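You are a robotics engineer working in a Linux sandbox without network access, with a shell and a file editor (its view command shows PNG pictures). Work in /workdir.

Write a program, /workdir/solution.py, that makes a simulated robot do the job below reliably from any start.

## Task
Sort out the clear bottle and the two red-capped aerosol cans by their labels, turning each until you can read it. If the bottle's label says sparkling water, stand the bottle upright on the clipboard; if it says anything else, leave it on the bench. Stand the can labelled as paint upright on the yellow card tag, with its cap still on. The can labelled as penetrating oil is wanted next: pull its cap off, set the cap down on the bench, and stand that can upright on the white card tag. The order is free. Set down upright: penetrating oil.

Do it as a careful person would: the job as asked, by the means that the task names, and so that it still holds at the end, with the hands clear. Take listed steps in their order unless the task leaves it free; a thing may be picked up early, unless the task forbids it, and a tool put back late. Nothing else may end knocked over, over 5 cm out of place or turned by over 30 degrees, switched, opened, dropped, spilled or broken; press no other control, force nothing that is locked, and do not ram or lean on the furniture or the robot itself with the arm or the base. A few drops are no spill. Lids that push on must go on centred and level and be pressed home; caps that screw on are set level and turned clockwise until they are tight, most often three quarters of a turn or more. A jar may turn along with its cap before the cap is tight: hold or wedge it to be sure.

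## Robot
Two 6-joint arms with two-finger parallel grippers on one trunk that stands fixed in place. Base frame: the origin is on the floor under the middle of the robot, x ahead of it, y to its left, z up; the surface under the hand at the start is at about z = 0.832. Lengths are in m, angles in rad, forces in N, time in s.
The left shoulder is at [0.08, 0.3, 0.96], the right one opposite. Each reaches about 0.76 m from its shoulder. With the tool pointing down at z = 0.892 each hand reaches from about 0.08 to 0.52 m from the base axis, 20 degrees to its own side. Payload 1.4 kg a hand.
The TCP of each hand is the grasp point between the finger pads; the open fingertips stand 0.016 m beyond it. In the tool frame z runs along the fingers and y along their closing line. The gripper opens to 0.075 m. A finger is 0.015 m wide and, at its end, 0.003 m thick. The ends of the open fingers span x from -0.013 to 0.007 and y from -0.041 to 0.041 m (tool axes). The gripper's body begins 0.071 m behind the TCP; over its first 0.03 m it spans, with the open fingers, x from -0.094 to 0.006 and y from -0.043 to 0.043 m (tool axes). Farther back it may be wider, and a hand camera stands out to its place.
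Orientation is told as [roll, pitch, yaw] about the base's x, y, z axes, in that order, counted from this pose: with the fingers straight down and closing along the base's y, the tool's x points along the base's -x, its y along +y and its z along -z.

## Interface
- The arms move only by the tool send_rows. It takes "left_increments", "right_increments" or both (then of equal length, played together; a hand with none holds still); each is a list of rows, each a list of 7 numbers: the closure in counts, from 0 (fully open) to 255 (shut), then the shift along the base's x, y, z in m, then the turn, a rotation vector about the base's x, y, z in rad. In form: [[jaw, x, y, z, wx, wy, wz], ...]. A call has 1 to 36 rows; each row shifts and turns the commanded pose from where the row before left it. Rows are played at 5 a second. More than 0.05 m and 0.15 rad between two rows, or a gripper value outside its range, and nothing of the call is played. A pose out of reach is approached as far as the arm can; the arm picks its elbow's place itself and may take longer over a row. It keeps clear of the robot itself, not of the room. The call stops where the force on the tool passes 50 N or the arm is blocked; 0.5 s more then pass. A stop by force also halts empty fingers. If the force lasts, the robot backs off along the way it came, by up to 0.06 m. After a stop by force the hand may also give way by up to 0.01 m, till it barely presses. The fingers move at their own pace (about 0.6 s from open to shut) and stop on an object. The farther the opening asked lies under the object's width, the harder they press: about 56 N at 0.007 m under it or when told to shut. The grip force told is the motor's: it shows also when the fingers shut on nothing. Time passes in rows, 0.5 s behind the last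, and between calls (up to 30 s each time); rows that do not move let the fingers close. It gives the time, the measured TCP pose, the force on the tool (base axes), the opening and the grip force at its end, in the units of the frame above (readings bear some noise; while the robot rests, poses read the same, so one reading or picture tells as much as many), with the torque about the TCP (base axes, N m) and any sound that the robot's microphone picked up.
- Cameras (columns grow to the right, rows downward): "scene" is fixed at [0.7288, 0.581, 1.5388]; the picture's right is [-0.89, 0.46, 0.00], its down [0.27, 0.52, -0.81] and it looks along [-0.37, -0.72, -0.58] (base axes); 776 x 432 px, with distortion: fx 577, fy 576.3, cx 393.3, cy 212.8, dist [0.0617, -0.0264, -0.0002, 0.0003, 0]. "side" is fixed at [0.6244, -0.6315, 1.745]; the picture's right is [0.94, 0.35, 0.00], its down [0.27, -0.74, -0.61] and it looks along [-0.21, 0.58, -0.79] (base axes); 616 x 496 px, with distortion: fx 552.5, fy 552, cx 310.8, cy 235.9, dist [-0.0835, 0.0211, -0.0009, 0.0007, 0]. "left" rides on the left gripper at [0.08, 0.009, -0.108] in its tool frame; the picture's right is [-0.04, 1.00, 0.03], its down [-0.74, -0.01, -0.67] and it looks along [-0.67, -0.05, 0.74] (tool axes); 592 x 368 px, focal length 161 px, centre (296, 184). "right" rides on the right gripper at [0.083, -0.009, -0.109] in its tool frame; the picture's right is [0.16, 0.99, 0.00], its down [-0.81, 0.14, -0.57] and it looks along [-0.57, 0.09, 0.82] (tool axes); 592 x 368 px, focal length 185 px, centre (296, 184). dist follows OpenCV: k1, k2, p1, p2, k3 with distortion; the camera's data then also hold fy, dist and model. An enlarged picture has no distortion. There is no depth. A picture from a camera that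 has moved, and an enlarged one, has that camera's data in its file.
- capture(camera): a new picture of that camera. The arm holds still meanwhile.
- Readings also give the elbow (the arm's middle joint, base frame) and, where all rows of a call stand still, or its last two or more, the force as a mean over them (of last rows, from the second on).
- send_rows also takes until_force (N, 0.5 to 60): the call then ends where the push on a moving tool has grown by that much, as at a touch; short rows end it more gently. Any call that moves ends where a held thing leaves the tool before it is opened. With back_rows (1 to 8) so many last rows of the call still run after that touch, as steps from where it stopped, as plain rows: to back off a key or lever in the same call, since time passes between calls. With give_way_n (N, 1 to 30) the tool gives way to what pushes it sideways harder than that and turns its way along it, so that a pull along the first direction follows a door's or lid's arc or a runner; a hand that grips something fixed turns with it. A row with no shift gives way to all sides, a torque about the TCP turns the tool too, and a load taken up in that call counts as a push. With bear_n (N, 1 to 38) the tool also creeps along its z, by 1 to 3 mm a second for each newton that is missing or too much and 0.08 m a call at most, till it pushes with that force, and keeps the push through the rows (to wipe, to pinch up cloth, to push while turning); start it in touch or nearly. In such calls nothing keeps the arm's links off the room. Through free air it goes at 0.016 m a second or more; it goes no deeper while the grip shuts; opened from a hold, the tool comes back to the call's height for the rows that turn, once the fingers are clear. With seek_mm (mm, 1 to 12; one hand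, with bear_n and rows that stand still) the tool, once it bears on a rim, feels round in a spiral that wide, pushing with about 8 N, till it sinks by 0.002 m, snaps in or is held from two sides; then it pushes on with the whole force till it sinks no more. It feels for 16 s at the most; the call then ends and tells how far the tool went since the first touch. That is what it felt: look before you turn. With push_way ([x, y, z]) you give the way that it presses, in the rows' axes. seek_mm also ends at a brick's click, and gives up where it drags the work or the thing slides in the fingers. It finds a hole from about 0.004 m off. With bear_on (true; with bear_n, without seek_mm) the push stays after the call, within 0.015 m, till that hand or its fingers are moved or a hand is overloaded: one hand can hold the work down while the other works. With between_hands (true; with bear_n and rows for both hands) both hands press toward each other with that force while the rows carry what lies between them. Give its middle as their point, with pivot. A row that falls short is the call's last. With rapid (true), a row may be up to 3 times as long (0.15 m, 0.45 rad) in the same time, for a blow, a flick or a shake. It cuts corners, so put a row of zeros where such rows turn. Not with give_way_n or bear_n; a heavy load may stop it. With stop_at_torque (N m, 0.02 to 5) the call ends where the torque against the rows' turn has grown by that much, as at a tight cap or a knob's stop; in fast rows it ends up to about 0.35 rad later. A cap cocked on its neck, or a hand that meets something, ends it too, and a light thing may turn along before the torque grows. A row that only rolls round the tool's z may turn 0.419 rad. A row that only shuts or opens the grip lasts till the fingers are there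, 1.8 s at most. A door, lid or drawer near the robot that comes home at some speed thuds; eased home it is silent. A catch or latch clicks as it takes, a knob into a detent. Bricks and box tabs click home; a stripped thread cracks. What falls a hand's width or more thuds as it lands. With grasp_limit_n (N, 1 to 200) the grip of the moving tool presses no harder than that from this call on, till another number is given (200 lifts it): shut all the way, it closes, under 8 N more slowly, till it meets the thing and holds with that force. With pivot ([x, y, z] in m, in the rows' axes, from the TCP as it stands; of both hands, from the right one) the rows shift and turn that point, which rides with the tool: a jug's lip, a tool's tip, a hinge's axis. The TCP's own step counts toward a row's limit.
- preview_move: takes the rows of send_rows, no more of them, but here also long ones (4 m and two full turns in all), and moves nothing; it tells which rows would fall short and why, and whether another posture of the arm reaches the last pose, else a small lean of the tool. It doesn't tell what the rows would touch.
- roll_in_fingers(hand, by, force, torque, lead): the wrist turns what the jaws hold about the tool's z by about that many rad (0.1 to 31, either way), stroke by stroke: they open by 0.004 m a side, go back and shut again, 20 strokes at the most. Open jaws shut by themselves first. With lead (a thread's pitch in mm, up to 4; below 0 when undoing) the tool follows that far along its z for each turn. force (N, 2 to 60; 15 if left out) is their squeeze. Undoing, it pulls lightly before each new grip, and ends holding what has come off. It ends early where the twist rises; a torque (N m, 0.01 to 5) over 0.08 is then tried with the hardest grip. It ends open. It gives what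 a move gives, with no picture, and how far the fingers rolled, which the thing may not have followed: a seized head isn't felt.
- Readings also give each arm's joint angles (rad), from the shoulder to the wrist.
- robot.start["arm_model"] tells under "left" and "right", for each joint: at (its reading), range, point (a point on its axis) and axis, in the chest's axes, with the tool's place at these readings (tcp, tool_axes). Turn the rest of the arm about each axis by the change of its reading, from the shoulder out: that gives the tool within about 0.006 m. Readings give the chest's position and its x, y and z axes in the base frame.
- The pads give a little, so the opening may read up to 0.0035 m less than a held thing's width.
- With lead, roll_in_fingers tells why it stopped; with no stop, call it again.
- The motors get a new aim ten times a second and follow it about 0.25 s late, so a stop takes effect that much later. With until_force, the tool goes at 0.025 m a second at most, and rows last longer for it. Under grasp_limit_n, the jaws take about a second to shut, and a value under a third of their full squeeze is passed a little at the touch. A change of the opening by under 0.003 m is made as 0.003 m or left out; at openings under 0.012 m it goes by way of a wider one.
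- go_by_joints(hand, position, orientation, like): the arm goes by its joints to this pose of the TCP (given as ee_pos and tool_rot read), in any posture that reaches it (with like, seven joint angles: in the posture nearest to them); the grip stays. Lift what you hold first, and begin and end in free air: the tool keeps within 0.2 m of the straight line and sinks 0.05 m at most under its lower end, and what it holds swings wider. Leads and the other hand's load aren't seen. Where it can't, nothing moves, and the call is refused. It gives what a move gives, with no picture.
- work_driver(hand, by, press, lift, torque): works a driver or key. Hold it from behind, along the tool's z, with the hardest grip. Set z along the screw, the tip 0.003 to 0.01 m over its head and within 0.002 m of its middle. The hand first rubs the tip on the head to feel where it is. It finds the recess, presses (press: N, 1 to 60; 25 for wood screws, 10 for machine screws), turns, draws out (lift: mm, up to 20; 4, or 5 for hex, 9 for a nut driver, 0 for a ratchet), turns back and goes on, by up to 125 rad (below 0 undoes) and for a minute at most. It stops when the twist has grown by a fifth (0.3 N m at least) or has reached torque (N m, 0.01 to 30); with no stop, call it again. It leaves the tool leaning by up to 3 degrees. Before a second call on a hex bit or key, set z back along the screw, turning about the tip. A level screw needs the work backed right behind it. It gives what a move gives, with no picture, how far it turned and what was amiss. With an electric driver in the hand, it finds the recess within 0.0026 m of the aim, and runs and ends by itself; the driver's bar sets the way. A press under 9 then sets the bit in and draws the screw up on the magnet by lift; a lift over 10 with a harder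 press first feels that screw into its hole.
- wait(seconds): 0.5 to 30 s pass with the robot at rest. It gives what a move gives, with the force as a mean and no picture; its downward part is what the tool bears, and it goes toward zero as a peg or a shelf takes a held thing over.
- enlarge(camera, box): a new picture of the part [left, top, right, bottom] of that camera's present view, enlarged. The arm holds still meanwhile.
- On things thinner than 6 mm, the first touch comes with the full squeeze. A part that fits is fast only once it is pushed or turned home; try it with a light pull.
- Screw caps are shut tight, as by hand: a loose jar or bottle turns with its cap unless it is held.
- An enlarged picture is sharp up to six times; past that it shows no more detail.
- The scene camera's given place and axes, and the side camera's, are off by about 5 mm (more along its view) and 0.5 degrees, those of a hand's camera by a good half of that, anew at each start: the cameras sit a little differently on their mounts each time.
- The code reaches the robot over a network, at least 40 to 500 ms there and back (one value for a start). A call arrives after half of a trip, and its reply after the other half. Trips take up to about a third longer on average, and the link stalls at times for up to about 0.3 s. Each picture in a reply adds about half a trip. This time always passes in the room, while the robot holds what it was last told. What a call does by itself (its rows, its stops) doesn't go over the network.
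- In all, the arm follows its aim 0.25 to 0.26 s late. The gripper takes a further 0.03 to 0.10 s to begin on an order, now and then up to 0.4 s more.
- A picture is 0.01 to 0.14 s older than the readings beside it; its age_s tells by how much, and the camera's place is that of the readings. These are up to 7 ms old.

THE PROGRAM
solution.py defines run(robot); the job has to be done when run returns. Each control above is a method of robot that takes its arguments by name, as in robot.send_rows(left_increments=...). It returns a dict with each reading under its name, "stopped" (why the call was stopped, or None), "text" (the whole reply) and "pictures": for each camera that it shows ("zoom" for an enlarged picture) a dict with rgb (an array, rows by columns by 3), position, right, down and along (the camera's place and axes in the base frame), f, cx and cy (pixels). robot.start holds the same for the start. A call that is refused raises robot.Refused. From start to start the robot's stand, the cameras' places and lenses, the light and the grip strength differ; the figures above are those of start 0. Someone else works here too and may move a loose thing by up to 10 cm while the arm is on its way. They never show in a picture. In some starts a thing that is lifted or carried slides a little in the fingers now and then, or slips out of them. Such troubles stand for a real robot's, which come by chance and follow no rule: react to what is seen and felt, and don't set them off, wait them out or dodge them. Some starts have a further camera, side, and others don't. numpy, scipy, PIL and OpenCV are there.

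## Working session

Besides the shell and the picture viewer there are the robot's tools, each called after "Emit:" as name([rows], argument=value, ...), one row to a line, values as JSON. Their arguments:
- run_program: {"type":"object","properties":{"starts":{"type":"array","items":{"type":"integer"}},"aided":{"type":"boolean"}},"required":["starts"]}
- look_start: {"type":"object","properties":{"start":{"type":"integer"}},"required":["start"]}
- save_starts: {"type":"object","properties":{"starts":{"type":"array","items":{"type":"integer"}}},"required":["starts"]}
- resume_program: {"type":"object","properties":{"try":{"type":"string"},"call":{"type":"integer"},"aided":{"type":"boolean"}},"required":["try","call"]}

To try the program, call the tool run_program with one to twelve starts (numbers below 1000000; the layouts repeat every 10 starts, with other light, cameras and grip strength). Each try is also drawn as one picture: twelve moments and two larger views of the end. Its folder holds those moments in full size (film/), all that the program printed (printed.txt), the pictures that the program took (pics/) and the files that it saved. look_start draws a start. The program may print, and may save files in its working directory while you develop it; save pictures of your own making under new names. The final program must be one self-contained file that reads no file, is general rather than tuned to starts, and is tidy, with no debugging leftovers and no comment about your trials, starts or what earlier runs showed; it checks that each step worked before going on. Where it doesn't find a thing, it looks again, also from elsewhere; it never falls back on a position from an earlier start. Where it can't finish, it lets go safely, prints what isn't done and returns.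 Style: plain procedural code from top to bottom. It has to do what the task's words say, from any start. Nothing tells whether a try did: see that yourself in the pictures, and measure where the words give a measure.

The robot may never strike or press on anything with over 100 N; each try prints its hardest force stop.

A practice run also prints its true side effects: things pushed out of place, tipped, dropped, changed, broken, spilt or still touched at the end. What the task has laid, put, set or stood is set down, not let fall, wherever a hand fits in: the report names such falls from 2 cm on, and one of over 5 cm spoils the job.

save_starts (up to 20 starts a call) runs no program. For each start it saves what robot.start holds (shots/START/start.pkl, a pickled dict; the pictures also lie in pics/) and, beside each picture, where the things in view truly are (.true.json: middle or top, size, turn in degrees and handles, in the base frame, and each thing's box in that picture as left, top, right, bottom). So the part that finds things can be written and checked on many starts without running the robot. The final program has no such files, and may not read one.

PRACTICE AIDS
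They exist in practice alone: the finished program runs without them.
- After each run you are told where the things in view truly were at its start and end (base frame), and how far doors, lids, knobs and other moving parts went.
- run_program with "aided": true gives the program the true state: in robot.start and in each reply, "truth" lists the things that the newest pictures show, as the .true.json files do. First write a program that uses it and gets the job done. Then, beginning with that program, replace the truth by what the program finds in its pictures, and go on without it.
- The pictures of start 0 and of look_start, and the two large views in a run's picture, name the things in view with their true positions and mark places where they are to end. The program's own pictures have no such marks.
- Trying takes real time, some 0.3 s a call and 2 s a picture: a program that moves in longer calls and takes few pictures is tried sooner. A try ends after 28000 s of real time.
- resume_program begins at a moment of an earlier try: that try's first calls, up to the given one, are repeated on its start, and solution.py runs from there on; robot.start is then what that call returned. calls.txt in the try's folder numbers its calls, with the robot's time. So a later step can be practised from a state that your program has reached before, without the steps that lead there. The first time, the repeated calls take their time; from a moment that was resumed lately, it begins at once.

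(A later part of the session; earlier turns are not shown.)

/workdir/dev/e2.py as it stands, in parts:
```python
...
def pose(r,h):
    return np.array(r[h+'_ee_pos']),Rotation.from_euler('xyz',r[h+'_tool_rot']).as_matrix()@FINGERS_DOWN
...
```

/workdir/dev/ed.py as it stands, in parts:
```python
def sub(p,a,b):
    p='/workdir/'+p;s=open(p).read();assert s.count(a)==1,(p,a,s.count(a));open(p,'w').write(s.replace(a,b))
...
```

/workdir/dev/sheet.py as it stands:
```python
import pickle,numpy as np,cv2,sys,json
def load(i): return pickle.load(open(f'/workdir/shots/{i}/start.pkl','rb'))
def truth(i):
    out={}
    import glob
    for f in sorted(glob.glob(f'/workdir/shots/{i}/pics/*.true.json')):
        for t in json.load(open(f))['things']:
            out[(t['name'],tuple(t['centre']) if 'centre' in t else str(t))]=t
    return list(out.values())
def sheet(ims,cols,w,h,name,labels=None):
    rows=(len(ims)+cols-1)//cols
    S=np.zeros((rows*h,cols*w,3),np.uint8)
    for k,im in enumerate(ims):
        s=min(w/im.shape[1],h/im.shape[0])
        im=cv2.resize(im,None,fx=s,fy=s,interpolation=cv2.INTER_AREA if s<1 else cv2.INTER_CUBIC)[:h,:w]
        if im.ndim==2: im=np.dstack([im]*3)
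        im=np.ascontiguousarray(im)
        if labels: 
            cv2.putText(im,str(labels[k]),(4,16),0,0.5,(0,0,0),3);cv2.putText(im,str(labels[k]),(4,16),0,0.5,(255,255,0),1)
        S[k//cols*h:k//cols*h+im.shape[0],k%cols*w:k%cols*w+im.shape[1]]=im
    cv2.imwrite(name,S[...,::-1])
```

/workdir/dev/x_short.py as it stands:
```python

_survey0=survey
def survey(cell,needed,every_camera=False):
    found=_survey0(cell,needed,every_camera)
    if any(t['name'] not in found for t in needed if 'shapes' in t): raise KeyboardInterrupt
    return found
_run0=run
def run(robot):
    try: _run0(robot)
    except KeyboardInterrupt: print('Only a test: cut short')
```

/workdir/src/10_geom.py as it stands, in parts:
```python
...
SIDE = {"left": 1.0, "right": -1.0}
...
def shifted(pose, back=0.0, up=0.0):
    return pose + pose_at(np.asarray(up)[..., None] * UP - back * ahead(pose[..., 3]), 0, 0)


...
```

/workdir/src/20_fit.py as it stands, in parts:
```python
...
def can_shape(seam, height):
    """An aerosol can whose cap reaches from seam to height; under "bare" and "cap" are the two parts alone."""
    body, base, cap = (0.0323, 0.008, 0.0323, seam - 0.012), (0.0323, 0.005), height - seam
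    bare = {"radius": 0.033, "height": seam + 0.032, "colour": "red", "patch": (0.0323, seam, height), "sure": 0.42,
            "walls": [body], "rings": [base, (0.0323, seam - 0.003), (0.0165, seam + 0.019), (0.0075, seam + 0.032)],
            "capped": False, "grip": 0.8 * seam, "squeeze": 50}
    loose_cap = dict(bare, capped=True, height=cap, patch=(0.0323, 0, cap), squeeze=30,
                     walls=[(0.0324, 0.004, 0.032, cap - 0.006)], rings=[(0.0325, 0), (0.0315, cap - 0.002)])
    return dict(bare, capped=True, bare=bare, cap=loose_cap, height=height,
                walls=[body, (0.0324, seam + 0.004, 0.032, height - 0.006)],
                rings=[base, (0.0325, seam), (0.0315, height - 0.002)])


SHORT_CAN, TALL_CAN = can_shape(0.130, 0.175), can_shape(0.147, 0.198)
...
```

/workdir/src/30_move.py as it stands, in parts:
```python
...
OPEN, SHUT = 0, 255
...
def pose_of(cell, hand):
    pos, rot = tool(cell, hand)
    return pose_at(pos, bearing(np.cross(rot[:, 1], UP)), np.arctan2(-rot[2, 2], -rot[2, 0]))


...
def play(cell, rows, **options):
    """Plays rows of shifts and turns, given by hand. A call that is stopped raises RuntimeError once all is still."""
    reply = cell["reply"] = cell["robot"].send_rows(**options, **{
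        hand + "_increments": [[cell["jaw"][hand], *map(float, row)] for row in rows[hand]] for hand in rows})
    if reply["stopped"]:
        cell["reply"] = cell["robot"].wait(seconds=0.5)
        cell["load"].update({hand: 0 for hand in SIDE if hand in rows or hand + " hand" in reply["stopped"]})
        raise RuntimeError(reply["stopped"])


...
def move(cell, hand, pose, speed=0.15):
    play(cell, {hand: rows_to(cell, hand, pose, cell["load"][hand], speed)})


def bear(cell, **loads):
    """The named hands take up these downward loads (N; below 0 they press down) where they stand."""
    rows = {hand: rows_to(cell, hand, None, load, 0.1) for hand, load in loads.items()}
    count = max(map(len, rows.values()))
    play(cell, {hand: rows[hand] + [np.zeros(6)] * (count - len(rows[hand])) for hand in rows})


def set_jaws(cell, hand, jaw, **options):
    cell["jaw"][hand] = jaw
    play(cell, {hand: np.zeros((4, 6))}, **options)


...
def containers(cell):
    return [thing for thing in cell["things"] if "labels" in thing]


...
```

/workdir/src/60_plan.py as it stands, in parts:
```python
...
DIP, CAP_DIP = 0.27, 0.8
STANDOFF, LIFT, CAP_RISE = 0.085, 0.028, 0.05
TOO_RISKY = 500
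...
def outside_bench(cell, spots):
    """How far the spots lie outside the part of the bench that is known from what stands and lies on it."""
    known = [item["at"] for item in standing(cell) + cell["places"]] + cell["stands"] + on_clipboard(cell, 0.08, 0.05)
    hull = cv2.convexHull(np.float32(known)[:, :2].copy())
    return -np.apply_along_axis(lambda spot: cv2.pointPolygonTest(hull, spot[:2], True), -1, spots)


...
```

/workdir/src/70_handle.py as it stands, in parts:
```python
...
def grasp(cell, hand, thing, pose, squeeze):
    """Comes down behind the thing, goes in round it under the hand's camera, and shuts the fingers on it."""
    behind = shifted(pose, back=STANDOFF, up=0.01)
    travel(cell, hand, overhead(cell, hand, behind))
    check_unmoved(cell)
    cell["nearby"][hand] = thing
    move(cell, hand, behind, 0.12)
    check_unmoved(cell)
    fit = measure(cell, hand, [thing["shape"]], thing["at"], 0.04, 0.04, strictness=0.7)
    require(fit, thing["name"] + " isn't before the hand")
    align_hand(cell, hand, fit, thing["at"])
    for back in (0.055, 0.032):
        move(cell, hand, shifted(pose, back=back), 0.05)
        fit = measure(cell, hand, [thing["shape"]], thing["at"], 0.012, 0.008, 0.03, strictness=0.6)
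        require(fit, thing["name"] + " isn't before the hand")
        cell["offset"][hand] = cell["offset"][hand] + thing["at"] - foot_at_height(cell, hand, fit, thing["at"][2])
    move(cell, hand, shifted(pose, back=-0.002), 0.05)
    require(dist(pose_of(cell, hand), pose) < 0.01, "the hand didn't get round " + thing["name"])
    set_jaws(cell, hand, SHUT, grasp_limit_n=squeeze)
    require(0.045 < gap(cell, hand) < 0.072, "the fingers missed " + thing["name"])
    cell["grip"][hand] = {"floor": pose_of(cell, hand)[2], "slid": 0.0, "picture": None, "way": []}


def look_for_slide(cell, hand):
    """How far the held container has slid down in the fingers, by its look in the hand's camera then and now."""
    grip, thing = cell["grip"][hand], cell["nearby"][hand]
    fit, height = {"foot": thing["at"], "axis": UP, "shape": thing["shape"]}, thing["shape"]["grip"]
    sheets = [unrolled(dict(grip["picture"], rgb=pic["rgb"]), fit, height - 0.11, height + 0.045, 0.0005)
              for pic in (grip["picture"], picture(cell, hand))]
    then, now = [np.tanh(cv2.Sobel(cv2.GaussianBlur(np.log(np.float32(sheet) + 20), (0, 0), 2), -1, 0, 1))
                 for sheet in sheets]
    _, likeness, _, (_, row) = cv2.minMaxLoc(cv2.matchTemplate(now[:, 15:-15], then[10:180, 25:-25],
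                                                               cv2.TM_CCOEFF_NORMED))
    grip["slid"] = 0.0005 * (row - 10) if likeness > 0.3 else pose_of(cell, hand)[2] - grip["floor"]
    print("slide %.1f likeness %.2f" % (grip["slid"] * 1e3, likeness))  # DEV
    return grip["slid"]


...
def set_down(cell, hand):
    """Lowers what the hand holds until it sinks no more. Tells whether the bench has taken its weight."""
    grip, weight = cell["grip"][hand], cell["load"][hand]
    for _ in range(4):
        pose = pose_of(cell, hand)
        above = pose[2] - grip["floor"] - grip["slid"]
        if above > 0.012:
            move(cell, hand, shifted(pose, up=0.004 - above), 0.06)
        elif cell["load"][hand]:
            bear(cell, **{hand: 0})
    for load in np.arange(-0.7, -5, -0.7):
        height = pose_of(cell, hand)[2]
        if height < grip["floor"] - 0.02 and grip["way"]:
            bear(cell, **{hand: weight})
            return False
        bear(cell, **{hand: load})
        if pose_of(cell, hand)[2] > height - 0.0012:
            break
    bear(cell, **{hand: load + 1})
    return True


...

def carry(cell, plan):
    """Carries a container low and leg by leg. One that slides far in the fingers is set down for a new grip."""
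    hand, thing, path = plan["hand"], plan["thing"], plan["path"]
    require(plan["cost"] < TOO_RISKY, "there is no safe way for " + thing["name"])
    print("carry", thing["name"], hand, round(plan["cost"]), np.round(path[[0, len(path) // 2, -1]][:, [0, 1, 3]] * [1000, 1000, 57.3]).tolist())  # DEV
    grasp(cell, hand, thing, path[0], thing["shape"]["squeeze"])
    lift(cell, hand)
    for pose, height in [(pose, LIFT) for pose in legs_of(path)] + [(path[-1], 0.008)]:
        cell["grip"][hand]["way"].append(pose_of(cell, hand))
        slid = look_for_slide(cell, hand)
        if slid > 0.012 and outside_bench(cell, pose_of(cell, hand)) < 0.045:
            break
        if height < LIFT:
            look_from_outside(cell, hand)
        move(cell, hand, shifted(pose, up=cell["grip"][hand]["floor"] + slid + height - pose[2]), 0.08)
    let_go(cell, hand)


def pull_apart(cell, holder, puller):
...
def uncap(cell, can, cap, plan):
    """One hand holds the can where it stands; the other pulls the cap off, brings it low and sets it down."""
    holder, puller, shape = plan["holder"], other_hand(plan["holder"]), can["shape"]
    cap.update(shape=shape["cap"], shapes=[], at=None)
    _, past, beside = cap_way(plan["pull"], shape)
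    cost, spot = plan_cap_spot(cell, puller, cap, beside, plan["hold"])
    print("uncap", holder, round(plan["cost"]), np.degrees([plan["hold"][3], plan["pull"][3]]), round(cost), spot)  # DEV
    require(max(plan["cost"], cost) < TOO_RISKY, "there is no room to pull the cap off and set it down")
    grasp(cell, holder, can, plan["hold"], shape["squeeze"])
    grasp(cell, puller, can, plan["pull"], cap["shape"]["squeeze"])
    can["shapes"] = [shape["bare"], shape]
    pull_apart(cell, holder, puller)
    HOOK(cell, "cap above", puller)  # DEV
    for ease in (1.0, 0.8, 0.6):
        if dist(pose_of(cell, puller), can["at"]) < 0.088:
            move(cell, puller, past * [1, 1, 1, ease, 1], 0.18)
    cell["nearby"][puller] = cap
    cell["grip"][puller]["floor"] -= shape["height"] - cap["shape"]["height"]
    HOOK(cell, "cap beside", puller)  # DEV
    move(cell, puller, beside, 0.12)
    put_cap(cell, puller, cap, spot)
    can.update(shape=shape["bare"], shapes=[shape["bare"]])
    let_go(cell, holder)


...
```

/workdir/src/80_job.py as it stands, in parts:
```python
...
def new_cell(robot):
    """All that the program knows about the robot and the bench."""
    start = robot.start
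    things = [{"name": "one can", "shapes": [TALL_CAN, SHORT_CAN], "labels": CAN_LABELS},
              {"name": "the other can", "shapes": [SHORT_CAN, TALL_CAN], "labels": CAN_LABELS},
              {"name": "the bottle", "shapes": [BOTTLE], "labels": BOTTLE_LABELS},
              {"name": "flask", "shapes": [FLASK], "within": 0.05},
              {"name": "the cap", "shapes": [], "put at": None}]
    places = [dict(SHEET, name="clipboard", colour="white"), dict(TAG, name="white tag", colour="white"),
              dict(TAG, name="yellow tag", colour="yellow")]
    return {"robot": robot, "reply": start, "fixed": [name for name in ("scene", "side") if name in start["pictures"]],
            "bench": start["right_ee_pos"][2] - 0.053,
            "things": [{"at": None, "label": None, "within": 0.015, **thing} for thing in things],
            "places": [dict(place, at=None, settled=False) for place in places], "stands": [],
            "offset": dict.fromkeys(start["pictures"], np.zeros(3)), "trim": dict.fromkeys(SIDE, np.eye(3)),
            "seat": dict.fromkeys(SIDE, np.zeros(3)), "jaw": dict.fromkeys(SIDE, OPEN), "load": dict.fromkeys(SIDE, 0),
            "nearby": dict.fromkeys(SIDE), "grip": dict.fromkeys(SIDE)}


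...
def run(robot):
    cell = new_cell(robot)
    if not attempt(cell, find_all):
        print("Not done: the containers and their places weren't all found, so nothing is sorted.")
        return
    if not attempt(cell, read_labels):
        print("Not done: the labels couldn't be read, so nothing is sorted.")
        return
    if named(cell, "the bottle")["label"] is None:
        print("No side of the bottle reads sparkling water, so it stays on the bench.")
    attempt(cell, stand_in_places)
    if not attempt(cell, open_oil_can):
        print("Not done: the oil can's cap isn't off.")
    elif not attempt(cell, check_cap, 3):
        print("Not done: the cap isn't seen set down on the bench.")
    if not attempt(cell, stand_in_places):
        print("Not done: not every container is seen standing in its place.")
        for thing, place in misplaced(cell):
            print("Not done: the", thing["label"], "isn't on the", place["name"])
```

```bash
cd /workdir/dev && cat > sl3.py <<'E'
from lib import *
P=pickle.load(open('sl.pkl','rb'))
def like(sheets):
    then, now = [np.tanh(cv2.Sobel(cv2.GaussianBlur(np.log(np.float32(sheet) + 20), (0, 0), 2), -1, 0, 1)) for sheet in sheets]
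    _, likeness, _, (_, row) = cv2.minMaxLoc(cv2.matchTemplate(now[:, 15:-15], then[10:180, 25:-25],cv2.TM_CCOEFF_NORMED))
    return likeness,0.5*(row-10)
if __name__=='__main__':
    ims=[];lab=[];seen=set()
    for n,s,k,nm,h,sh in P:
        l,d=like(sh)
        key=(n,s,nm,round(d/4))
        if (l<0.58 or d>12) and key not in seen:
            seen.add(key);ims.append(np.hstack(sh));lab.append(f'{s} #{k} {l:.2f} {d}')
    sheet(ims,5,330,315,'/tmp/sl.png',lab);print(lab)
E
python3 sl3.py
```

```text
['51 #130 0.23 8.5', '71 #178 0.58 1.0', '72 #117 0.68 16.0', '74 #207 0.53 7.0', '90 #197 0.49 5.0', '90 #554 0.38 45.0', '90 #688 0.56 17.5', '3655 #134 0.29 43.0', '3655 #217 0.42 0.5', '3655 #284 0.35 48.5', '3655 #327 0.45 36.0']
```

View /tmp/sl.png

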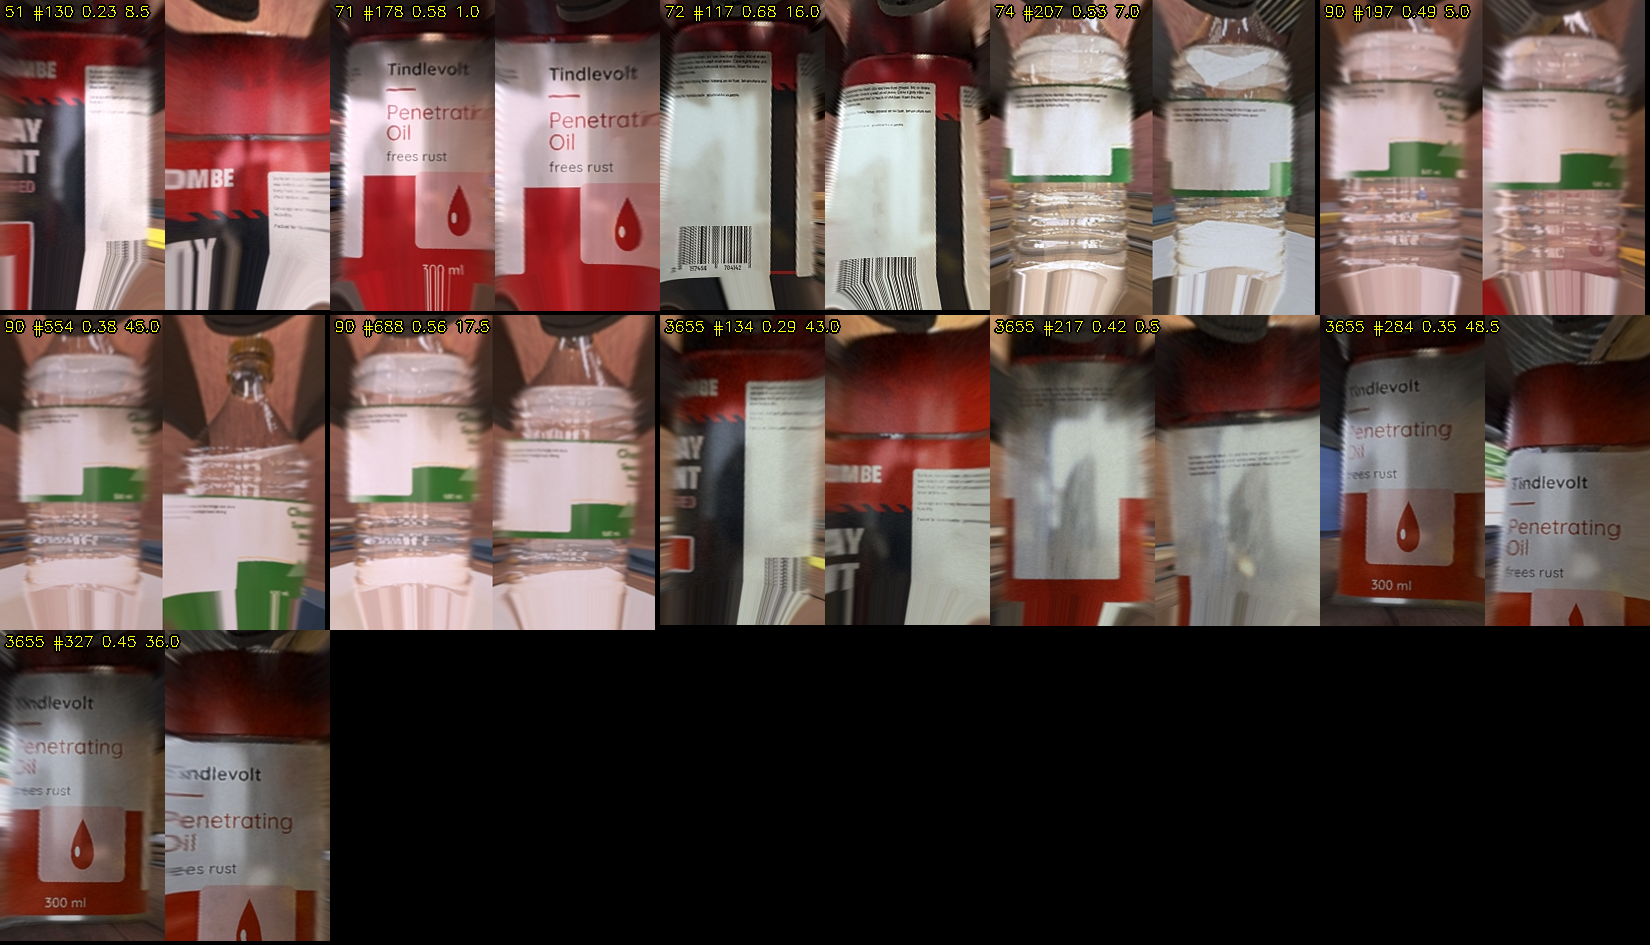

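```bash
cd /workdir/dev && cat > sl4.py <<'E'
from sl3 import *
def m(feat,sheets):
    then,now=[feat(cv2.GaussianBlur(np.log(np.float32(s)+20),(0,0),2)) for s in sheets]
    return cv2.matchTemplate(now[:, 15:-15], then[10:180, 25:-25],cv2.TM_CCOEFF_NORMED)
fine=lambda x:np.tanh(cv2.Sobel(x,-1,0,1))
R=[]
for n,s,k,nm,h,sh in P:
    a,b=m(fine,sh),m(lambda x:x,sh)
    c=(a+b)/2
    _,l,_,(_,row)=cv2.minMaxLoc(c)
    l0,d0=like(sh)
    R.append((n,s,k,round(h,3),round(l0,2),d0,round(l,2),0.5*(row-10),round(float(c[:34].max()),2),round(float(a[:34].max()),2),round(float(b[:34].max()),2)))
big=[r for r in R if r[7]>12 or r[4]<0.46]
for r in big: print('BIG',r)
rest=[r for r in R if r not in big]
for j in (8,9,10): print(j,np.percentile([r[j] for r in rest],[0,.5,1,5,50])*100)
for r in sorted(rest,key=lambda r:r[8])[:10]: print(r)
print(max(abs(r[5]-r[7]) for r in rest))
E
python3 sl4.py
```

```text
BIG (9, 51, 130, 0.198, 0.23, 8.5, 0.47, 9.5, 0.47, 0.23, 0.72)
BIG (16, 72, 117, 0.198, 0.68, 16.0, 0.81, 16.0, 0.56, 0.22, 0.95)
BIG (21, 90, 554, 0.216, 0.38, 45.0, 0.58, 45.5, 0.22, 0.2, 0.35)
BIG (21, 90, 688, 0.216, 0.56, 17.5, 0.7, 17.0, 0.42, 0.19, 0.7)
BIG (23, 3655, 134, 0.198, 0.29, 43.0, 0.46, 2.0, 0.46, 0.23, 0.77)
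BIG (23, 3655, 217, 0.175, 0.42, 0.5, 0.65, 1.0, 0.65, 0.42, 0.92)
BIG (23, 3655, 219, 0.175, 0.4, 0.5, 0.64, 1.0, 0.64, 0.4, 0.91)
BIG (23, 3655, 221, 0.175, 0.4, 0.5, 0.64, 0.5, 0.64, 0.4, 0.91)
BIG (23, 3655, 223, 0.175, 0.42, 0.5, 0.66, 0.5, 0.66, 0.42, 0.92)
BIG (23, 3655, 225, 0.175, 0.41, 0.5, 0.65, 1.0, 0.65, 0.41, 0.92)
BIG (23, 3655, 227, 0.175, 0.41, 0.5, 0.64, 0.5, 0.64, 0.41, 0.91)
BIG (23, 3655, 284, 0.175, 0.35, 48.5, 0.54, 48.0, 0.33, 0.04, 0.64)
BIG (23, 3655, 327, 0.175, 0.45, 36.0, 0.65, 35.5, 0.49, 0.2, 0.85)
8 [56. 59. 61. 71. 95.]
9 [49.  54.9 59.8 69.  93. ]
10 [51.  53.  56.8 74.  98. ]
(14, 64, 192, 0.216, 0.64, 0.0, 0.56, 0.0, 0.56, 0.64, 0.52)
(14, 64, 196, 0.216, 0.67, 0.0, 0.56, 0.0, 0.56, 0.67, 0.51)
(14, 64, 194, 0.216, 0.66, 0.0, 0.57, 0.0, 0.57, 0.66, 0.52)
(14, 64, 198, 0.216, 0.7, 0.0, 0.58, 0.0, 0.58, 0.7, 0.53)
(9, 54, 186, 0.216, 0.67, 0.0, 0.59, 0.0, 0.59, 0.67, 0.52)
(16, 74, 207, 0.216, 0.53, 7.0, 0.59, 6.5, 0.59, 0.53, 0.66)
(17, 84, 243, 0.216, 0.68, 0.0, 0.59, 0.0, 0.59, 0.68, 0.53)
(17, 84, 245, 0.216, 0.68, 0.0, 0.59, 0.0, 0.59, 0.68, 0.54)
(9, 54, 188, 0.216, 0.67, 0.0, 0.6, 0.0, 0.6, 0.67, 0.53)
(9, 54, 190, 0.216, 0.67, 0.0, 0.6, 0.0, 0.6, 0.67, 0.55)
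0.5
```

```bash
cd /workdir/dev && cat > sl5.py <<'E'
from sl3 import *
L0=[like(p[-1]) for p in P]
big=[p for p,(l,d) in zip(P,L0) if d>12 or l<0.46]
rest=[p for p,(l,d) in zip(P,L0) if not(d>12 or l<0.46) and l<0.85]
print(len(big),len(rest))
def ev(name,feat,r0=10,r1=180,c=25):
    def f(sh):
        then,now=[feat(np.log(np.float32(s)+20)) for s in sh]
        M=cv2.matchTemplate(now[r0-10:, c-10:-c+10], then[r0:r1, c:-c],cv2.TM_CCOEFF_NORMED)
        return M[:34].max(),M[34:].max()
    B=np.array([f(p[-1]) for p in big]);S=np.array([f(p[-1]) for p in rest])
    print('%-22s big near max %.2f  far min/med %.2f %.2f | still min %.2f p3 %.2f p10 %.2f'%(name,B[:,0].max(),B[:,1].min(),np.median(B[:,1]),*np.percentile(S[:,0],[0,3,10])),(B[:,0]*100).round().astype(int))
G=lambda x,s=2:cv2.GaussianBlur(x,(0,0),s)
S=lambda x:cv2.Sobel(x,-1,0,1)
ev('now',lambda x:np.tanh(S(G(x))))
ev('rows30',lambda x:np.tanh(S(G(x))),30,200)
ev('rows20-210',lambda x:np.tanh(S(G(x))),20,210)
ev('cols40',lambda x:np.tanh(S(G(x))),10,180,40)
ev('band',lambda x:np.tanh(S(G(x)-G(x,6))))
ev('band2',lambda x:np.tanh(2*S(G(x)-G(x,6))))
ev('band 20-210',lambda x:np.tanh(2*S(G(x)-G(x,8))),20,210)
ev('x3',lambda x:np.tanh(3*S(G(x))))
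ev('chroma',lambda x:np.tanh(2*S(G(x-0.7*x.mean(2,keepdims=True)))))
ev('chroma 20-210',lambda x:np.tanh(2*S(G(x-0.7*x.mean(2,keepdims=True)))),20,210)
E
python3 sl5.py
```

```text
13 251
now                    big near max 0.42  far min/med 0.15 0.34 | still min 0.49 p3 0.56 p10 0.64 [23 22 20 19 23 42 40 40 42 41 41  4 20]
rows30                 big near max 0.28  far min/med 0.15 0.43 | still min 0.46 p3 0.56 p10 0.65 [24 23 12 11 17 27 27 26 27 28 26  0 12]
rows20-210             big near max 0.39  far min/med 0.12 0.37 | still min 0.51 p3 0.54 p10 0.59 [21 17 16  9 18 38 36 35 39 39 37  3 13]
cols40                 big near max 0.47  far min/med 0.14 0.37 | still min 0.49 p3 0.57 p10 0.66 [27 23 23 25 28 45 44 43 47 44 45  3 20]
band                   big near max 0.26  far min/med 0.14 0.25 | still min 0.34 p3 0.44 p10 0.51 [20 16 16 17 10 24 22 24 23 26 25  6 11]
band2                  big near max 0.26  far min/med 0.15 0.23 | still min 0.31 p3 0.38 p10 0.49 [21 17 15 18  9 24 22 24 23 26 25  6 12]
band 20-210            big near max 0.21  far min/med 0.14 0.26 | still min 0.28 p3 0.33 p10 0.50 [17 17 16 12  9 19 17 20 20 21 21  6 14]
x3                     big near max 0.45  far min/med 0.15 0.23 | still min 0.45 p3 0.52 p10 0.60 [24 24 16 18 25 45 42 41 44 44 41  7 25]
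chroma                 big near max 0.30  far min/med 0.26 0.34 | still min 0.53 p3 0.57 p10 0.60 [17 13 19 14 17 30 30 24 26 24 22 -2 12]
chroma 20-210          big near max 0.28  far min/med 0.17 0.36 | still min 0.48 p3 0.50 p10 0.55 [12 11 15  8 12 28 26 21 23 21 19 -1  6]
```

```bash
cd /workdir/dev && sed -i '/^ev(/d' sl5.py && cat >> sl5.py <<'E'
for k in (0.5,0.7):
  for r0,r1 in ((25,180),(30,190),(40,190)):
    ev(f'chroma{k} {r0}-{r1}',lambda x:np.tanh(2*S(G(x-k*x.mean(2,keepdims=True)))),r0,r1)
ev('30-180',lambda x:np.tanh(S(G(x))),30,180)
E
python3 sl5.py
```

```text
13 251
chroma0.5 25-180       big near max 0.26  far min/med 0.21 0.30 | still min 0.50 p3 0.61 p10 0.65 [16 17  9 18 13 26 24 21 25 24 23 -3 10]
chroma0.5 30-190       big near max 0.22  far min/med 0.23 0.34 | still min 0.47 p3 0.55 p10 0.66 [17 16 11 14 13 22 22 20 20 21 19 -2  9]
chroma0.5 40-190       big near max 0.21  far min/med 0.31 0.44 | still min 0.15 p3 0.50 p10 0.68 [12 20 14 15 13 21 20 19 19 19 17  9 13]
chroma0.7 25-180       big near max 0.22  far min/med 0.29 0.40 | still min 0.51 p3 0.58 p10 0.64 [11 10  8 16 10 22 20 15 18 16 14 -2  5]
chroma0.7 30-190       big near max 0.17  far min/med 0.34 0.39 | still min 0.44 p3 0.50 p10 0.64 [12  9 12 12 10 16 17 13 14 12 11 -2  5]
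chroma0.7 40-190       big near max 0.14  far min/med 0.37 0.44 | still min 0.13 p3 0.55 p10 0.68 [ 7 10 14 13 10 13 13  9  9  8  7  3  8]
30-180                 big near max 0.26  far min/med 0.16 0.45 | still min 0.51 p3 0.60 p10 0.67 [22 23  9 17 16 25 25 24 25 26 25 -2 12]
```

```bash
cd /workdir && sed -n 424,470p runs/023_start3655/trace.txt | grep -v "capture\|enlarge\|^fit" | cut -c1-130; ls runs/022_start3655 runs/022_start3655/film; cat runs/022_start3655/printed.txt | cut -c1-150 | head -20
```

```text
  #211 t323 l d0,0,0 p469,298,100.3 r-30,16.0,-0.4 L0.0 F-2,0,-0 g64.6 set_jaws<grasp   
  #213 t326 l d5,0,11 p469,298,100.8 r-30,15.8,-0.3 L1.6 F-1,-0,-3 g64.6 bear<lift   
  #214 t327 l d2,0,5 p469,298,101.2 r-30,15.8,-0.3 L2.4 F-1,0,-3 g64.6 bear<lift   
  #215 t329 l d2,0,5 p474,300,109.3 r-30,14.4,0.6 L3.2 F1,-0,1 g64.3 bear<lift   
  #216 t331 l d-5,-2,19 p474,297,138.1 r-30,14.0,1.7 L3.2 F2,2,-2 g63.5 lift<carry  pop 
slide 0.5 likeness 0.42
  #218 t334 l d-32,-19,-13 p450,279,136.8 r-37,14.6,1.9 L3.2 F4,1,-2 g63.5 carry<stand_in_places   
slide 0.5 likeness 0.40
  #220 t336 l d-28,-40,-8 p425,241,135.6 r-40,13.8,1.3 L3.2 F2,2,2 g63.5 carry<stand_in_places   
slide 0.5 likeness 0.40
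  #222 t339 l d-11,-43,-5 p417,200,135.5 r-41,13.8,0.2 L3.2 F3,2,2 g63.5 carry<stand_in_places   
slide 0.5 likeness 0.42
  #224 t341 l d-35,-40,-8 p387,154,135.1 r-49,14.4,0.7 L3.2 F3,2,4 g63.5 carry<stand_in_places   
slide 0.5 likeness 0.41
  #226 t344 l d-21,-29,-9 p368,124,134.9 r-60,14.8,2.2 L3.2 F-4,2,7 g63.5 carry<stand_in_places   
slide 0.5 likeness 0.41
hover [[21.0, 23.0, 0.0], [-1.0, -30.0, 0.0]]
  #230 t347 l d-12,5,-28 p377,116,134.0 r-62,11.4,3.6 L3.2 F-0,1,15 g63.5 carry<stand_in_places  snap 
  #231 t349 l d0,0,-31 p384,110,128.6 r-64,7.4,2.3 L3.2 F-4,2,21 g63.4 set_down<let_go   
  #232 t351 l d0,0,-25 p393,104,125.7 r-66,4.1,2.6 L3.2 F-6,1,28 g63.5 set_down<let_go   
  #233 t352 l d0,0,-22 p406,101,125.1 r-66,0.8,4.4 L3.2 F-8,-0,36 g63.4 set_down<let_go   
  #234 t354 l d0,0,-21 p421,99,123.8 r-66,-1.5,4.6 L3.2 F-11,-2,42 g63.4 set_down<let_go   
  #235 t356 l d-6,1,-22 p431,97,138.2 r-65,-4.9,6.3 L-0.7 F-4,1,3 g63.0 bear<set_down stopped in row 5 (left hand): the arm was bl
Trouble: stopped in row 5 (left hand): the arm was blocked (hand on something outside); the commanded pose is now the measured one
  #237 t359 l d0,0,-34 p446,94,135.7 r-64,-7.0,3.3 L0.0 F-1,-0,22 g62.8 set_down<let_go   
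  #238 t360 l d0,0,-31 p450,95,134.5 r-64,-7.1,2.2 L0.0 F1,-2,25 g62.8 set_down<let_go   SHORT
  #239 t362 l d0,0,-30 p451,94,133.9 r-64,-7.1,1.5 L0.0 F-1,-1,26 g62.8 set_down<let_go   SHORT
  #240 t363 l d0,0,-29 p454,94,130.1 r-64,-6.9,1.1 L0.0 F-2,-1,30 g62.8 set_down<let_go   SHORT
  #241 t364 l d-1,0,-4 p454,94,128.0 r-64,-6.8,0.8 L-0.7 F-1,-2,30 g62.8 bear<set_down   
  #242 t366 l d-1,0,-4 p456,93,129.6 r-64,-6.9,0.9 L-1.4 F1,-0,27 g62.8 bear<set_down   
  #243 t367 l d1,0,6 p456,93,132.1 r-64,-7.1,1.2 L-0.4 F-0,-2,28 g62.8 bear<set_down   
  #244 t368 l d0,0,0 p452,94,112.0 r-64,-5.2,-0.6 L-0.4 F1,-0,-1 g74.9 set_jaws<let_go stopped in row 1 (left hand): the force on 
Trouble in letting go: stopped in row 1 (left hand): the force on the tool passed its limit at 82 N (the readings are from after t
  #246 t371 l d-1,0,-4 p452,94,111.1 r-64,-5.0,-0.6 L-0.7 F0,-0,-1 g74.9 bear<set_down   
  #247 t372 l d2,0,6 p453,95,110.8 r-64,-4.6,-0.4 L0.3 F-1,0,2 g74.9 bear<set_down   
  #248 t374 l d-37,77,20 p443,116,115.9 r-64,-4.2,-0.2 L0.0 F4,-1,-2 g74.9 let_go<attempt   SHORT
runs/022_start3655:
calls.txt
film
film.png
pics
printed.txt
solution.py

runs/022_start3655/film:
00_0s.png
01_45s.png
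02_135s.png
03_193s.png
04_281s.png
05_409s.png
06_587s.png
07_695s.png
08_805s.png
09_912s.png
10_1128s.png
11_1288s.png
Trouble: the other can isn't seen standing
Trouble: the other can isn't seen standing
Trouble: the other can isn't seen standing
Trouble: the other can isn't seen standing
Trouble: the other can isn't seen standing
Trouble: the other can isn't seen standing
Trouble: the oil can isn't seen standing
Trouble: the oil can isn't seen standing
Trouble: the oil can isn't seen standing
Trouble: the oil can isn't seen standing
Trouble: the oil can isn't seen standing
Trouble: the oil can isn't seen standing
Not done: the oil can's cap isn't off.
Trouble: the other can isn't seen standing
Trouble: the other can isn't seen standing
Trouble: the other can isn't seen standing
Trouble: the other can isn't seen standing
Trouble: the other can isn't seen standing
Trouble: the other can isn't seen standing
Not done: not every container is seen standing in its place.
```

```bash
cd /workdir/dev && python3 - <<'E'
import pickle,glob,collections
c=collections.Counter()
for f in glob.glob('/workdir/runs/02*/log.pkl')+glob.glob('/workdir/runs/01[4-9]*/log.pkl'):
    for e in pickle.load(open(f,'rb')):
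        if e['name'] in('send_rows','wait','capture','enlarge'):
            h=e['reply'].get('heard','<absent>')
            c[(e['name'],repr(h),tuple(s for s in e['stack'] if s not in('play','move','bear'))[:2] if h and h!='<absent>' else '')]+=1
for k,v in c.items(): print(k,v)
E
cat t9.py | head -50
```

```text
('send_rows', "'<absent>'", '') 5911
('capture', "'<absent>'", '') 2409
('enlarge', "'<absent>'", '') 6976
('send_rows', "'pop'", ('pull_apart', 'uncap')) 27
('send_rows', "'pop'", ('lift', 'carry')) 1
('send_rows', "'snap'", ('carry', 'stand_in_places')) 1
('wait', "'<absent>'", '') 6
('send_rows', "'pop'", ('set_jaws', 'grasp')) 7
('send_rows', "'thud, thud, thud'", ('travel', 'grasp')) 1
('send_rows', "'thud'", ('grasp', 'uncap')) 1
('send_rows', "'thud'", ('let_go', 'attempt')) 1
('send_rows', "'snap'", ('pull_apart', 'uncap')) 1
('send_rows', "'thud, thud'", ('travel', 'park')) 1
from lib import *
import time
def fake(i):
    T=truth(i)+truth(i+10);b=foot(i,'spray can')[2]
    th=[dict(name=n,at=np.r_[foot(i,n)[:2],b],shape=SH[n]) for n in('water bottle','spray can','penetrating oil can')]
    th+=[dict(name='flask',at=np.r_[t['centre'][:2],b],shape=FLASK) for t in T if t['name']=='vacuum flask'][:1]
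    tags=sorted(t['centre'] for t in T if t['name']=='bundle tag');c=[t for t in T if t['name']=='clipboard'][0]
    pl=[dict(SHEET,name='clipboard',at=np.r_[c['centre'][:2],b],turn=np.radians(c['yaw'])+(np.pi/2 if c['size'][1]>c['size'][0] else 0)),dict(TAG,turn=np.pi/2,name='y',at=np.r_[tags[-1][:2],b]),dict(TAG,turn=np.pi/2,name='w',at=np.r_[tags[0][:2],b])]
    reply={}
    for h in SIDE:
        p=np.array([0.24,0.27*SIDE[h],b+.29,-.25*SIDE[h],.9]);reply[h+'_ee_pos']=p[:3];reply[h+'_tool_rot']=Rotation.from_matrix(axes_of(p)@FINGERS_DOWN.T).as_euler('xyz')
    return dict(things=th,places=pl,bench=b,reply=reply,offset={h:np.zeros(3) for h in SIDE},trim={h:np.eye(3) for h in SIDE},robot=__import__('types').SimpleNamespace(start={h+'_ee_pos':[.396,SIDE[h]*.3,b] for h in SIDE}),stands=[t['at'] for t in th[:3]])
def show(P): return ' '.join('(%d,%d|%d)'%(p[0]*100,p[1]*100,round(np.degrees(p[3]))) for p in P)
if __name__=='__main__':
  for i in map(int,sys.argv[1:]):
    cell=fake(i);jobs=list(zip(cell['things'],cell['places']));print('L',i)
    for _ in range(6):
        todo=[j for j in jobs if dist(j[0]['at'],j[1]['at'])>.01]
        if not todo: break
        t0=time.time();p=plan_order(cell,todo)
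        print('  ',round(p['cost']),round(p['total']),p['thing']['name'][:5],p['hand'],show([p['path'][0]]+legs_of(p['path'])[::-3][::-1]),'%.0fs'%(time.time()-t0))
        p['thing']['at']=np.r_[p['path'][-1][:2],cell['bench']]
    u=plan_uncap(cell,jobs[2][0],jobs[2][0]['at']);print('   uncap',round(u['cost']),u['holder'],show([u['hold'],u['pull']]))
```

```bash
cd /workdir/dev && python3 - <<'E'
import pickle,glob,collections
for f in sorted(glob.glob('/workdir/runs/02*/log.pkl')+glob.glob('/workdir/runs/01[0-9]*/log.pkl')):
    for e in pickle.load(open(f,'rb')):
        h=e['reply'].get('heard')
        if h and not(h=='pop' and 'pull_apart' in e['stack']): print(f.split('/')[-2],e['n'],h,e['stack'][1:4],e['args'].get('grasp_limit_n'),[k[:1] for k in e['args'] if 'incr' in k])
E
python3 t9.py 0 1 2 3 4 5 6 7 8 9 | cut -c1-22 | tr -s ' ' | tr '\n' ';' | sed 's/L /\nL/g' > /tmp/t9_old.txt; cat /tmp/t9_old.txt
```

```text
010_start50 289 pop ['set_jaws', 'grasp', 'uncap'] 30 ['l']
010_start57 249 pop ['set_jaws', 'grasp', 'uncap'] 30 ['l']
011_start59 261 pop ['set_jaws', 'grasp', 'uncap'] 30 ['l']
011_start59 268 thud ['uncap', 'open_oil_can', 'attempt'] None ['l']
011_start62 247 thud ['uncap', 'open_oil_can', 'attempt'] None ['l']
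014_start58 688 thud ['move', 'grasp', 'uncap'] None ['l']
014_start58 689 thud ['move', 'let_go', 'attempt'] None ['l']
014_start64 534 thud, thud, thud ['move', 'travel', 'grasp'] None ['l']
015_start67 265 pop ['set_jaws', 'grasp', 'uncap'] 30 ['l']
016_start70 283 pop ['set_jaws', 'grasp', 'uncap'] 30 ['l']
016_start73 250 pop ['set_jaws', 'grasp', 'uncap'] 30 ['l']
016_start79 288 pop ['set_jaws', 'grasp', 'uncap'] 30 ['l']
017_start83 316 pop ['set_jaws', 'grasp', 'uncap'] 30 ['l']
017_start84 359 pop ['set_jaws', 'grasp', 'uncap'] 30 ['l']
017_start84 360 snap ['bear', 'pull_apart', 'uncap'] None ['l', 'r']
019_start76 158 thud, thud ['move', 'travel', 'park'] None ['r']
021_start90 886 pop ['set_jaws', 'grasp', 'uncap'] 30 ['r']
023_start3655 216 pop ['move', 'lift', 'carry'] None ['l']
023_start3655 230 snap ['move', 'carry', 'stand_in_places'] None ['l']

L0; 20 58 spray left (5; 40 43 water right (; 2 2 penet left (45,; uncap 10 right (40,;
L1; 6 12 water right (4; 3 7 spray left (49,; 4 4 penet right (48; uncap 7 right (37,5;
L2; 5 11 water right (4; 3 7 spray right (54; 4 4 penet left (50,; uncap 9 right (41,1;
L3; 6 11 water right (4; 3 6 spray right (57; 3 3 penet left (51,; uncap 8 right (44,7;
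L4; 4 31 spray left (52; 3 31 penet left (50; 30 30 water left (5; uncap 9 right (42,1;
L5; 4 10 water left (44; 3 7 spray left (49,; 4 4 penet left (46,; uncap 8 right (36,1;
L6; 4 61 spray left (51; 3 63 penet right (4; 67 67 water left (4; 4 4 water right (48; uncap 9 right (41,1;
L7; 4 14 spray left (50; 4 11 penet left (51; 8 8 water right (45; uncap 8 right (38,5;
L8; 3 13 spray left (50; 7 11 water left (53; 4 4 penet left (50,; uncap 10 right (43,;
L9; 4 10 water right (4; 3 6 spray right (53; 4 4 penet right (47; uncap 8 right (41,9;
```

```bash
cd /workdir/dev && rm -rf src_v2 && cp -r ../src src_v2 && python3 - <<'E'
from ed import *
H='src/70_handle.py'
sub(H,'height - 0.11, height + 0.045, 0.0005)','height - 0.11, height + 0.035, 0.0005)')
sub(H,'then[10:180, 25:-25]','then[10:160, 25:-25]')
sub(H,'''    grip["slid"] = 0.0005 * (row - 10) if likeness > 0.3 else pose_of(cell, hand)[2] - grip["floor"]
''','''    landed = likeness < 0.42 or cap_is_loose(cell)
    grip["slid"] = pose_of(cell, hand)[2] - grip["floor"] if landed else 0.0005 * (row - 10)
''')
sub(H,'''def look_for_slide(cell, hand):''','''def cap_is_loose(cell):
    """Tells whether, since the last grip began, a cap was heard to pop off and not to snap on again."""
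    return cell["heard"].rfind("pop") > cell["heard"].rfind("snap")


def look_for_slide(cell, hand):''')
sub(H,'''    set_jaws(cell, hand, SHUT, grasp_limit_n=squeeze)
''','''    cell["heard"] = ""
    set_jaws(cell, hand, SHUT, grasp_limit_n=squeeze)
''')
sub(H,'''            move(cell, hand, shifted(pose, up=0.004 - above), 0.06)
''','''            move(cell, hand, shifted(pose, up=0.004 - above), 0.06)
            held_up = pose_of(cell, hand)[2] - grip["floor"]
            if held_up > grip["slid"] + 0.022:
                grip["slid"] = held_up
''')
sub(H,'''def carry(cell, plan):''','''def press_cap_home(cell, hand, can):
    """Stands a can that has slid till the fingers loosened its cap, and presses that down until it snaps on."""
    if set_down(cell, hand):
        for force in np.arange(3, 22, 3):
            if cap_is_loose(cell):
                bear(cell, **{hand: -force})
    can.update(loose=cap_is_loose(cell), shapes=[can["shape"], can["shape"]["bare"]])


def carry(cell, plan):''')
sub(H,'''        if slid > 0.012 and outside_bench(cell, pose_of(cell, hand)) < 0.045:
''','''        if cap_is_loose(cell) or slid > 0.012 and outside_bench(cell, pose_of(cell, hand)) < 0.045:
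''')
sub(H,'''slid + height - pose[2]), 0.08)
''','''slid + height - pose[2]), 0.08)
    if cap_is_loose(cell) and "bare" in thing["shape"]:
        press_cap_home(cell, hand, thing)
''')
sub(H,'''    cap.update(shape=shape["cap"], shapes=[], at=None)
''','''    cap.update(shapes=[], at=None)
''')
sub('src/30_move.py','''    if reply["stopped"]:
''','''    cell["heard"] += reply.get("heard") or ""
    if reply["stopped"]:
''')
J='src/80_job.py'
sub(J,'''{"name": "the cap", "shapes": [], "put at": None}''','''{"name": "the cap", "shapes": [], "shape": SHORT_CAN["cap"], "put at": None}''')
sub(J,'''"grip": dict.fromkeys(SIDE)}''','''"grip": dict.fromkeys(SIDE), "heard": ""}''')
sub(J,'''            print("Not done: the", thing["label"], "isn't on the", place["name"])
''','''            print("Not done: the", thing["label"], "isn't on the", place["name"])
    if any(thing["label"] == "paint" and thing.get("loose") for thing in containers(cell)):
        print("Not done: the paint can's cap came loose and wasn't heard to snap on again.")
''')
sub('src/20_fit.py','"grip": 0.8 * seam','"grip": 0.035 + seam / 2')
sub('src/60_plan.py','0.085, 0.028, 0.05','0.085, 0.025, 0.05')
E
cat > x_oldgrip.py <<'E'

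LIFT=0.028
SHORT_CAN['grip'],TALL_CAN['grip']=0.104,0.1176
E
python3 t9.py 0 1 2 3 4 5 6 7 8 9 | cut -c1-22 | tr -s ' ' | tr '\n' ';' | sed 's/L /\nL/g'; echo; ./mk.sh dev/x_oldgrip.py dev/x_short.py
```

```text
L0; 21 60 spray left (5; 41 44 water right (; 2 2 penet left (45,; uncap 10 right (40,;
L1; 6 12 water right (4; 3 7 spray left (49,; 4 4 penet right (48; uncap 7 right (37,5;
L2; 5 11 water right (4; 3 7 spray right (54; 4 4 penet left (50,; uncap 9 right (41,1;
L3; 7 12 water right (4; 3 6 spray right (57; 3 3 penet left (51,; uncap 8 right (44,7;
L4; 4 33 spray left (52; 3 32 penet left (50; 32 32 water left (5; uncap 9 right (42,1;
L5; 4 10 water left (44; 3 7 spray left (49,; 5 5 penet left (46,; uncap 8 right (36,1;
L6; 4 61 spray left (51; 3 64 penet right (4; 68 68 water left (4; 4 4 water right (48; uncap 9 right (41,1;
L7; 4 14 spray left (50; 4 11 penet left (51; 8 8 water right (45; uncap 8 right (38,5;
L8; 3 13 spray left (50; 7 11 water left (53; 4 4 penet left (50,; uncap 10 right (43,;
L9; 4 10 water right (4; 3 6 spray right (53; 4 4 penet right (47; uncap 8 right (41,9;
1487 solution.py
```

Emit:
run_program(starts=[3655], aided=true)

```text
start 3655: the program ran to its end; ended at 503 s after 332 calls; force stops 0; side effects: none; picture: runs/024_start3655/film.png
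truly, at the start (base frame, m): water bottle middle [0.444, -0.048, 0.938], turned -5.0 degrees; clipboard middle [0.482, -0.255, 0.84], turned 87.0 degrees; spray can middle [0.497, 0.143, 0.921], turned -166.0 degrees; bundle tag middle [0.605, 0.004, 0.832], turned 93.0 degrees; penetrating oil can middle [0.468, 0.295, 0.912], turned -12.0 degrees; bundle tag middle [0.369, 0.123, 0.832], turned 93.0 degrees; lid middle [0.468, 0.295, 0.984], turned -12.0 degrees; thin straight rod inner bend middle [0.532, 0.309, 0.835], turned to -0.0 degrees (shut 0.0, open 50.0); thin straight rod middle bend middle [0.534, 0.297, 0.835], turned to -0.0 degrees (shut 0.0, open 50.0); thin straight rod outer bend middle [0.535, 0.286, 0.835], turned to 0.0 degrees (shut 0.0, open 50.0); thin straight rod middle [0.519, 0.405, 0.835], turned 8.0 degrees; vacuum flask middle [0.436, 0.514, 0.958], turned 96.0 degrees; thin straight rod leg middle [0.549, 0.189, 0.835], turned to 0.0 degrees (shut 0.0, open 50.0); rusty thin straight rod middle [0.56, 0.403, 0.835], turned 6.0 degrees; lid middle [0.497, 0.142, 1.004], turned -166.0 degrees; lid middle [0.444, -0.048, 1.042], turned -5.0 degrees
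truly, at the end (base frame, m): water bottle middle [0.489, -0.259, 0.942], turned -7.0 degrees; clipboard middle [0.482, -0.255, 0.84], turned 87.0 degrees; spray can middle [0.604, 0.002, 0.922], turned -166.0 degrees; bundle tag middle [0.605, 0.004, 0.832], turned 93.0 degrees; penetrating oil can middle [0.373, 0.12, 0.913], turned -36.0 degrees; bundle tag middle [0.37, 0.123, 0.832], turned 92.0 degrees; lid middle [0.489, -0.259, 1.045], turned -7.0 degrees; flask cup middle [0.436, 0.514, 1.064], turned 96.0 degrees; lid middle [0.457, 0.294, 0.854], turned 22.0 degrees; vacuum flask middle [0.436, 0.514, 0.958], turned 96.0 degrees; thin straight rod inner bend middle [0.532, 0.309, 0.835], turned to -0.0 degrees (shut 0.0, open 50.0); thin straight rod middle bend middle [0.534, 0.297, 0.835], turned to -0.0 degrees (shut 0.0, open 50.0); thin straight rod outer bend middle [0.535, 0.286, 0.835], turned to 0.0 degrees (shut 0.0, open 50.0); thin straight rod leg middle [0.549, 0.189, 0.835], turned to 0.0 degrees (shut 0.0, open 50.0); rusty thin straight rod middle [0.56, 0.403, 0.835], turned 6.0 degrees
truly, parts that move: thin straight rod inner bend turns from 0 (shut) to 50 (open) degrees: -0 at the start, -0 to -0 on the way, -0 at the end; thin straight rod middle bend turns from 0 (shut) to 50 (open) degrees: -0 at the start, -0 to -0 on the way, -0 at the end; thin straight rod outer bend turns from 0 (shut) to 50 (open) degrees: 0 at the start, 0 to 0 on the way, 0 at the end; thin straight rod leg turns from 0 (shut) to 50 (open) degrees: 0 at the start, 0 to 0 on the way, 0 at the end; rusty thin straight rod middle bend turns from 0 (shut) to 50 (open) degrees: -0 at the start, -0 to -0 on the way, -0 at the end; rusty thin straight rod inner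 bend turns from 0 (shut) to 50 (open) degrees: -0 at the start, -0 to -0 on the way, -0 at the end; rusty thin straight rod outer bend turns from 0 (shut) to 50 (open) degrees: -0 at the start, -0 to -0 on the way, -0 at the end; rusty thin straight rod leg turns from 0 (shut) to 50 (open) degrees: -0 at the start, -0 to -0 on the way, -0 at the end
```

```bash
cd /workdir; grep -n "^slide\|^carry \|pop\|snap\|press_cap\|Trouble" runs/024_start3655/trace.txt | grep -v "capture\|enlarge" | cut -c1-130
```

```text
127:carry the bottle left 3 [[443.0, -43.0, -60.0], [440.0, -140.0, -60.0], [485.0, -250.0, -60.0]]
180:slide 0.0 likeness 0.99
183:slide 0.0 likeness 0.95
186:slide 0.0 likeness 0.96
189:slide 0.0 likeness 0.95
192:slide 0.0 likeness 0.91
195:slide 0.0 likeness 0.89
226:carry one can left 3 [[496.0, 146.0, 0.0], [540.0, 60.0, 0.0], [601.0, 5.0, 0.0]]
275:slide 0.0 likeness 0.96
278:slide 0.0 likeness 0.95
281:slide 0.0 likeness 0.95
284:slide 0.0 likeness 0.95
287:slide 0.0 likeness 0.94
316:carry the other can left 5 [[468.0, 299.0, -30.0], [420.0, 200.0, -40.0], [366.0, 126.0, -60.0]]
361:slide 29.0 likeness 0.49
383:carry the other can left 5 [[462.0, 302.0, -30.0], [420.0, 200.0, -40.0], [366.0, 126.0, -60.0]]
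430:slide 0.0 likeness 0.93
433:slide 0.0 likeness 0.89
436:slide 0.0 likeness 0.85
439:slide 0.0 likeness 0.86
442:slide 0.0 likeness 0.87
445:slide 0.0 likeness 0.76
568:  #290 t440 l d2,-2,5 p369,130,159.4 r-85,45.0,0.2 L3.0 F2,1,1 g65.0 bear<pull_apart  pop 
569:  #290 t440 r d-3,-3,-11 p371,120,98.3 r95,12.7,-0.3 L-3.0 F-4,-2,4 g65.3 bear<pull_apart  pop 
```

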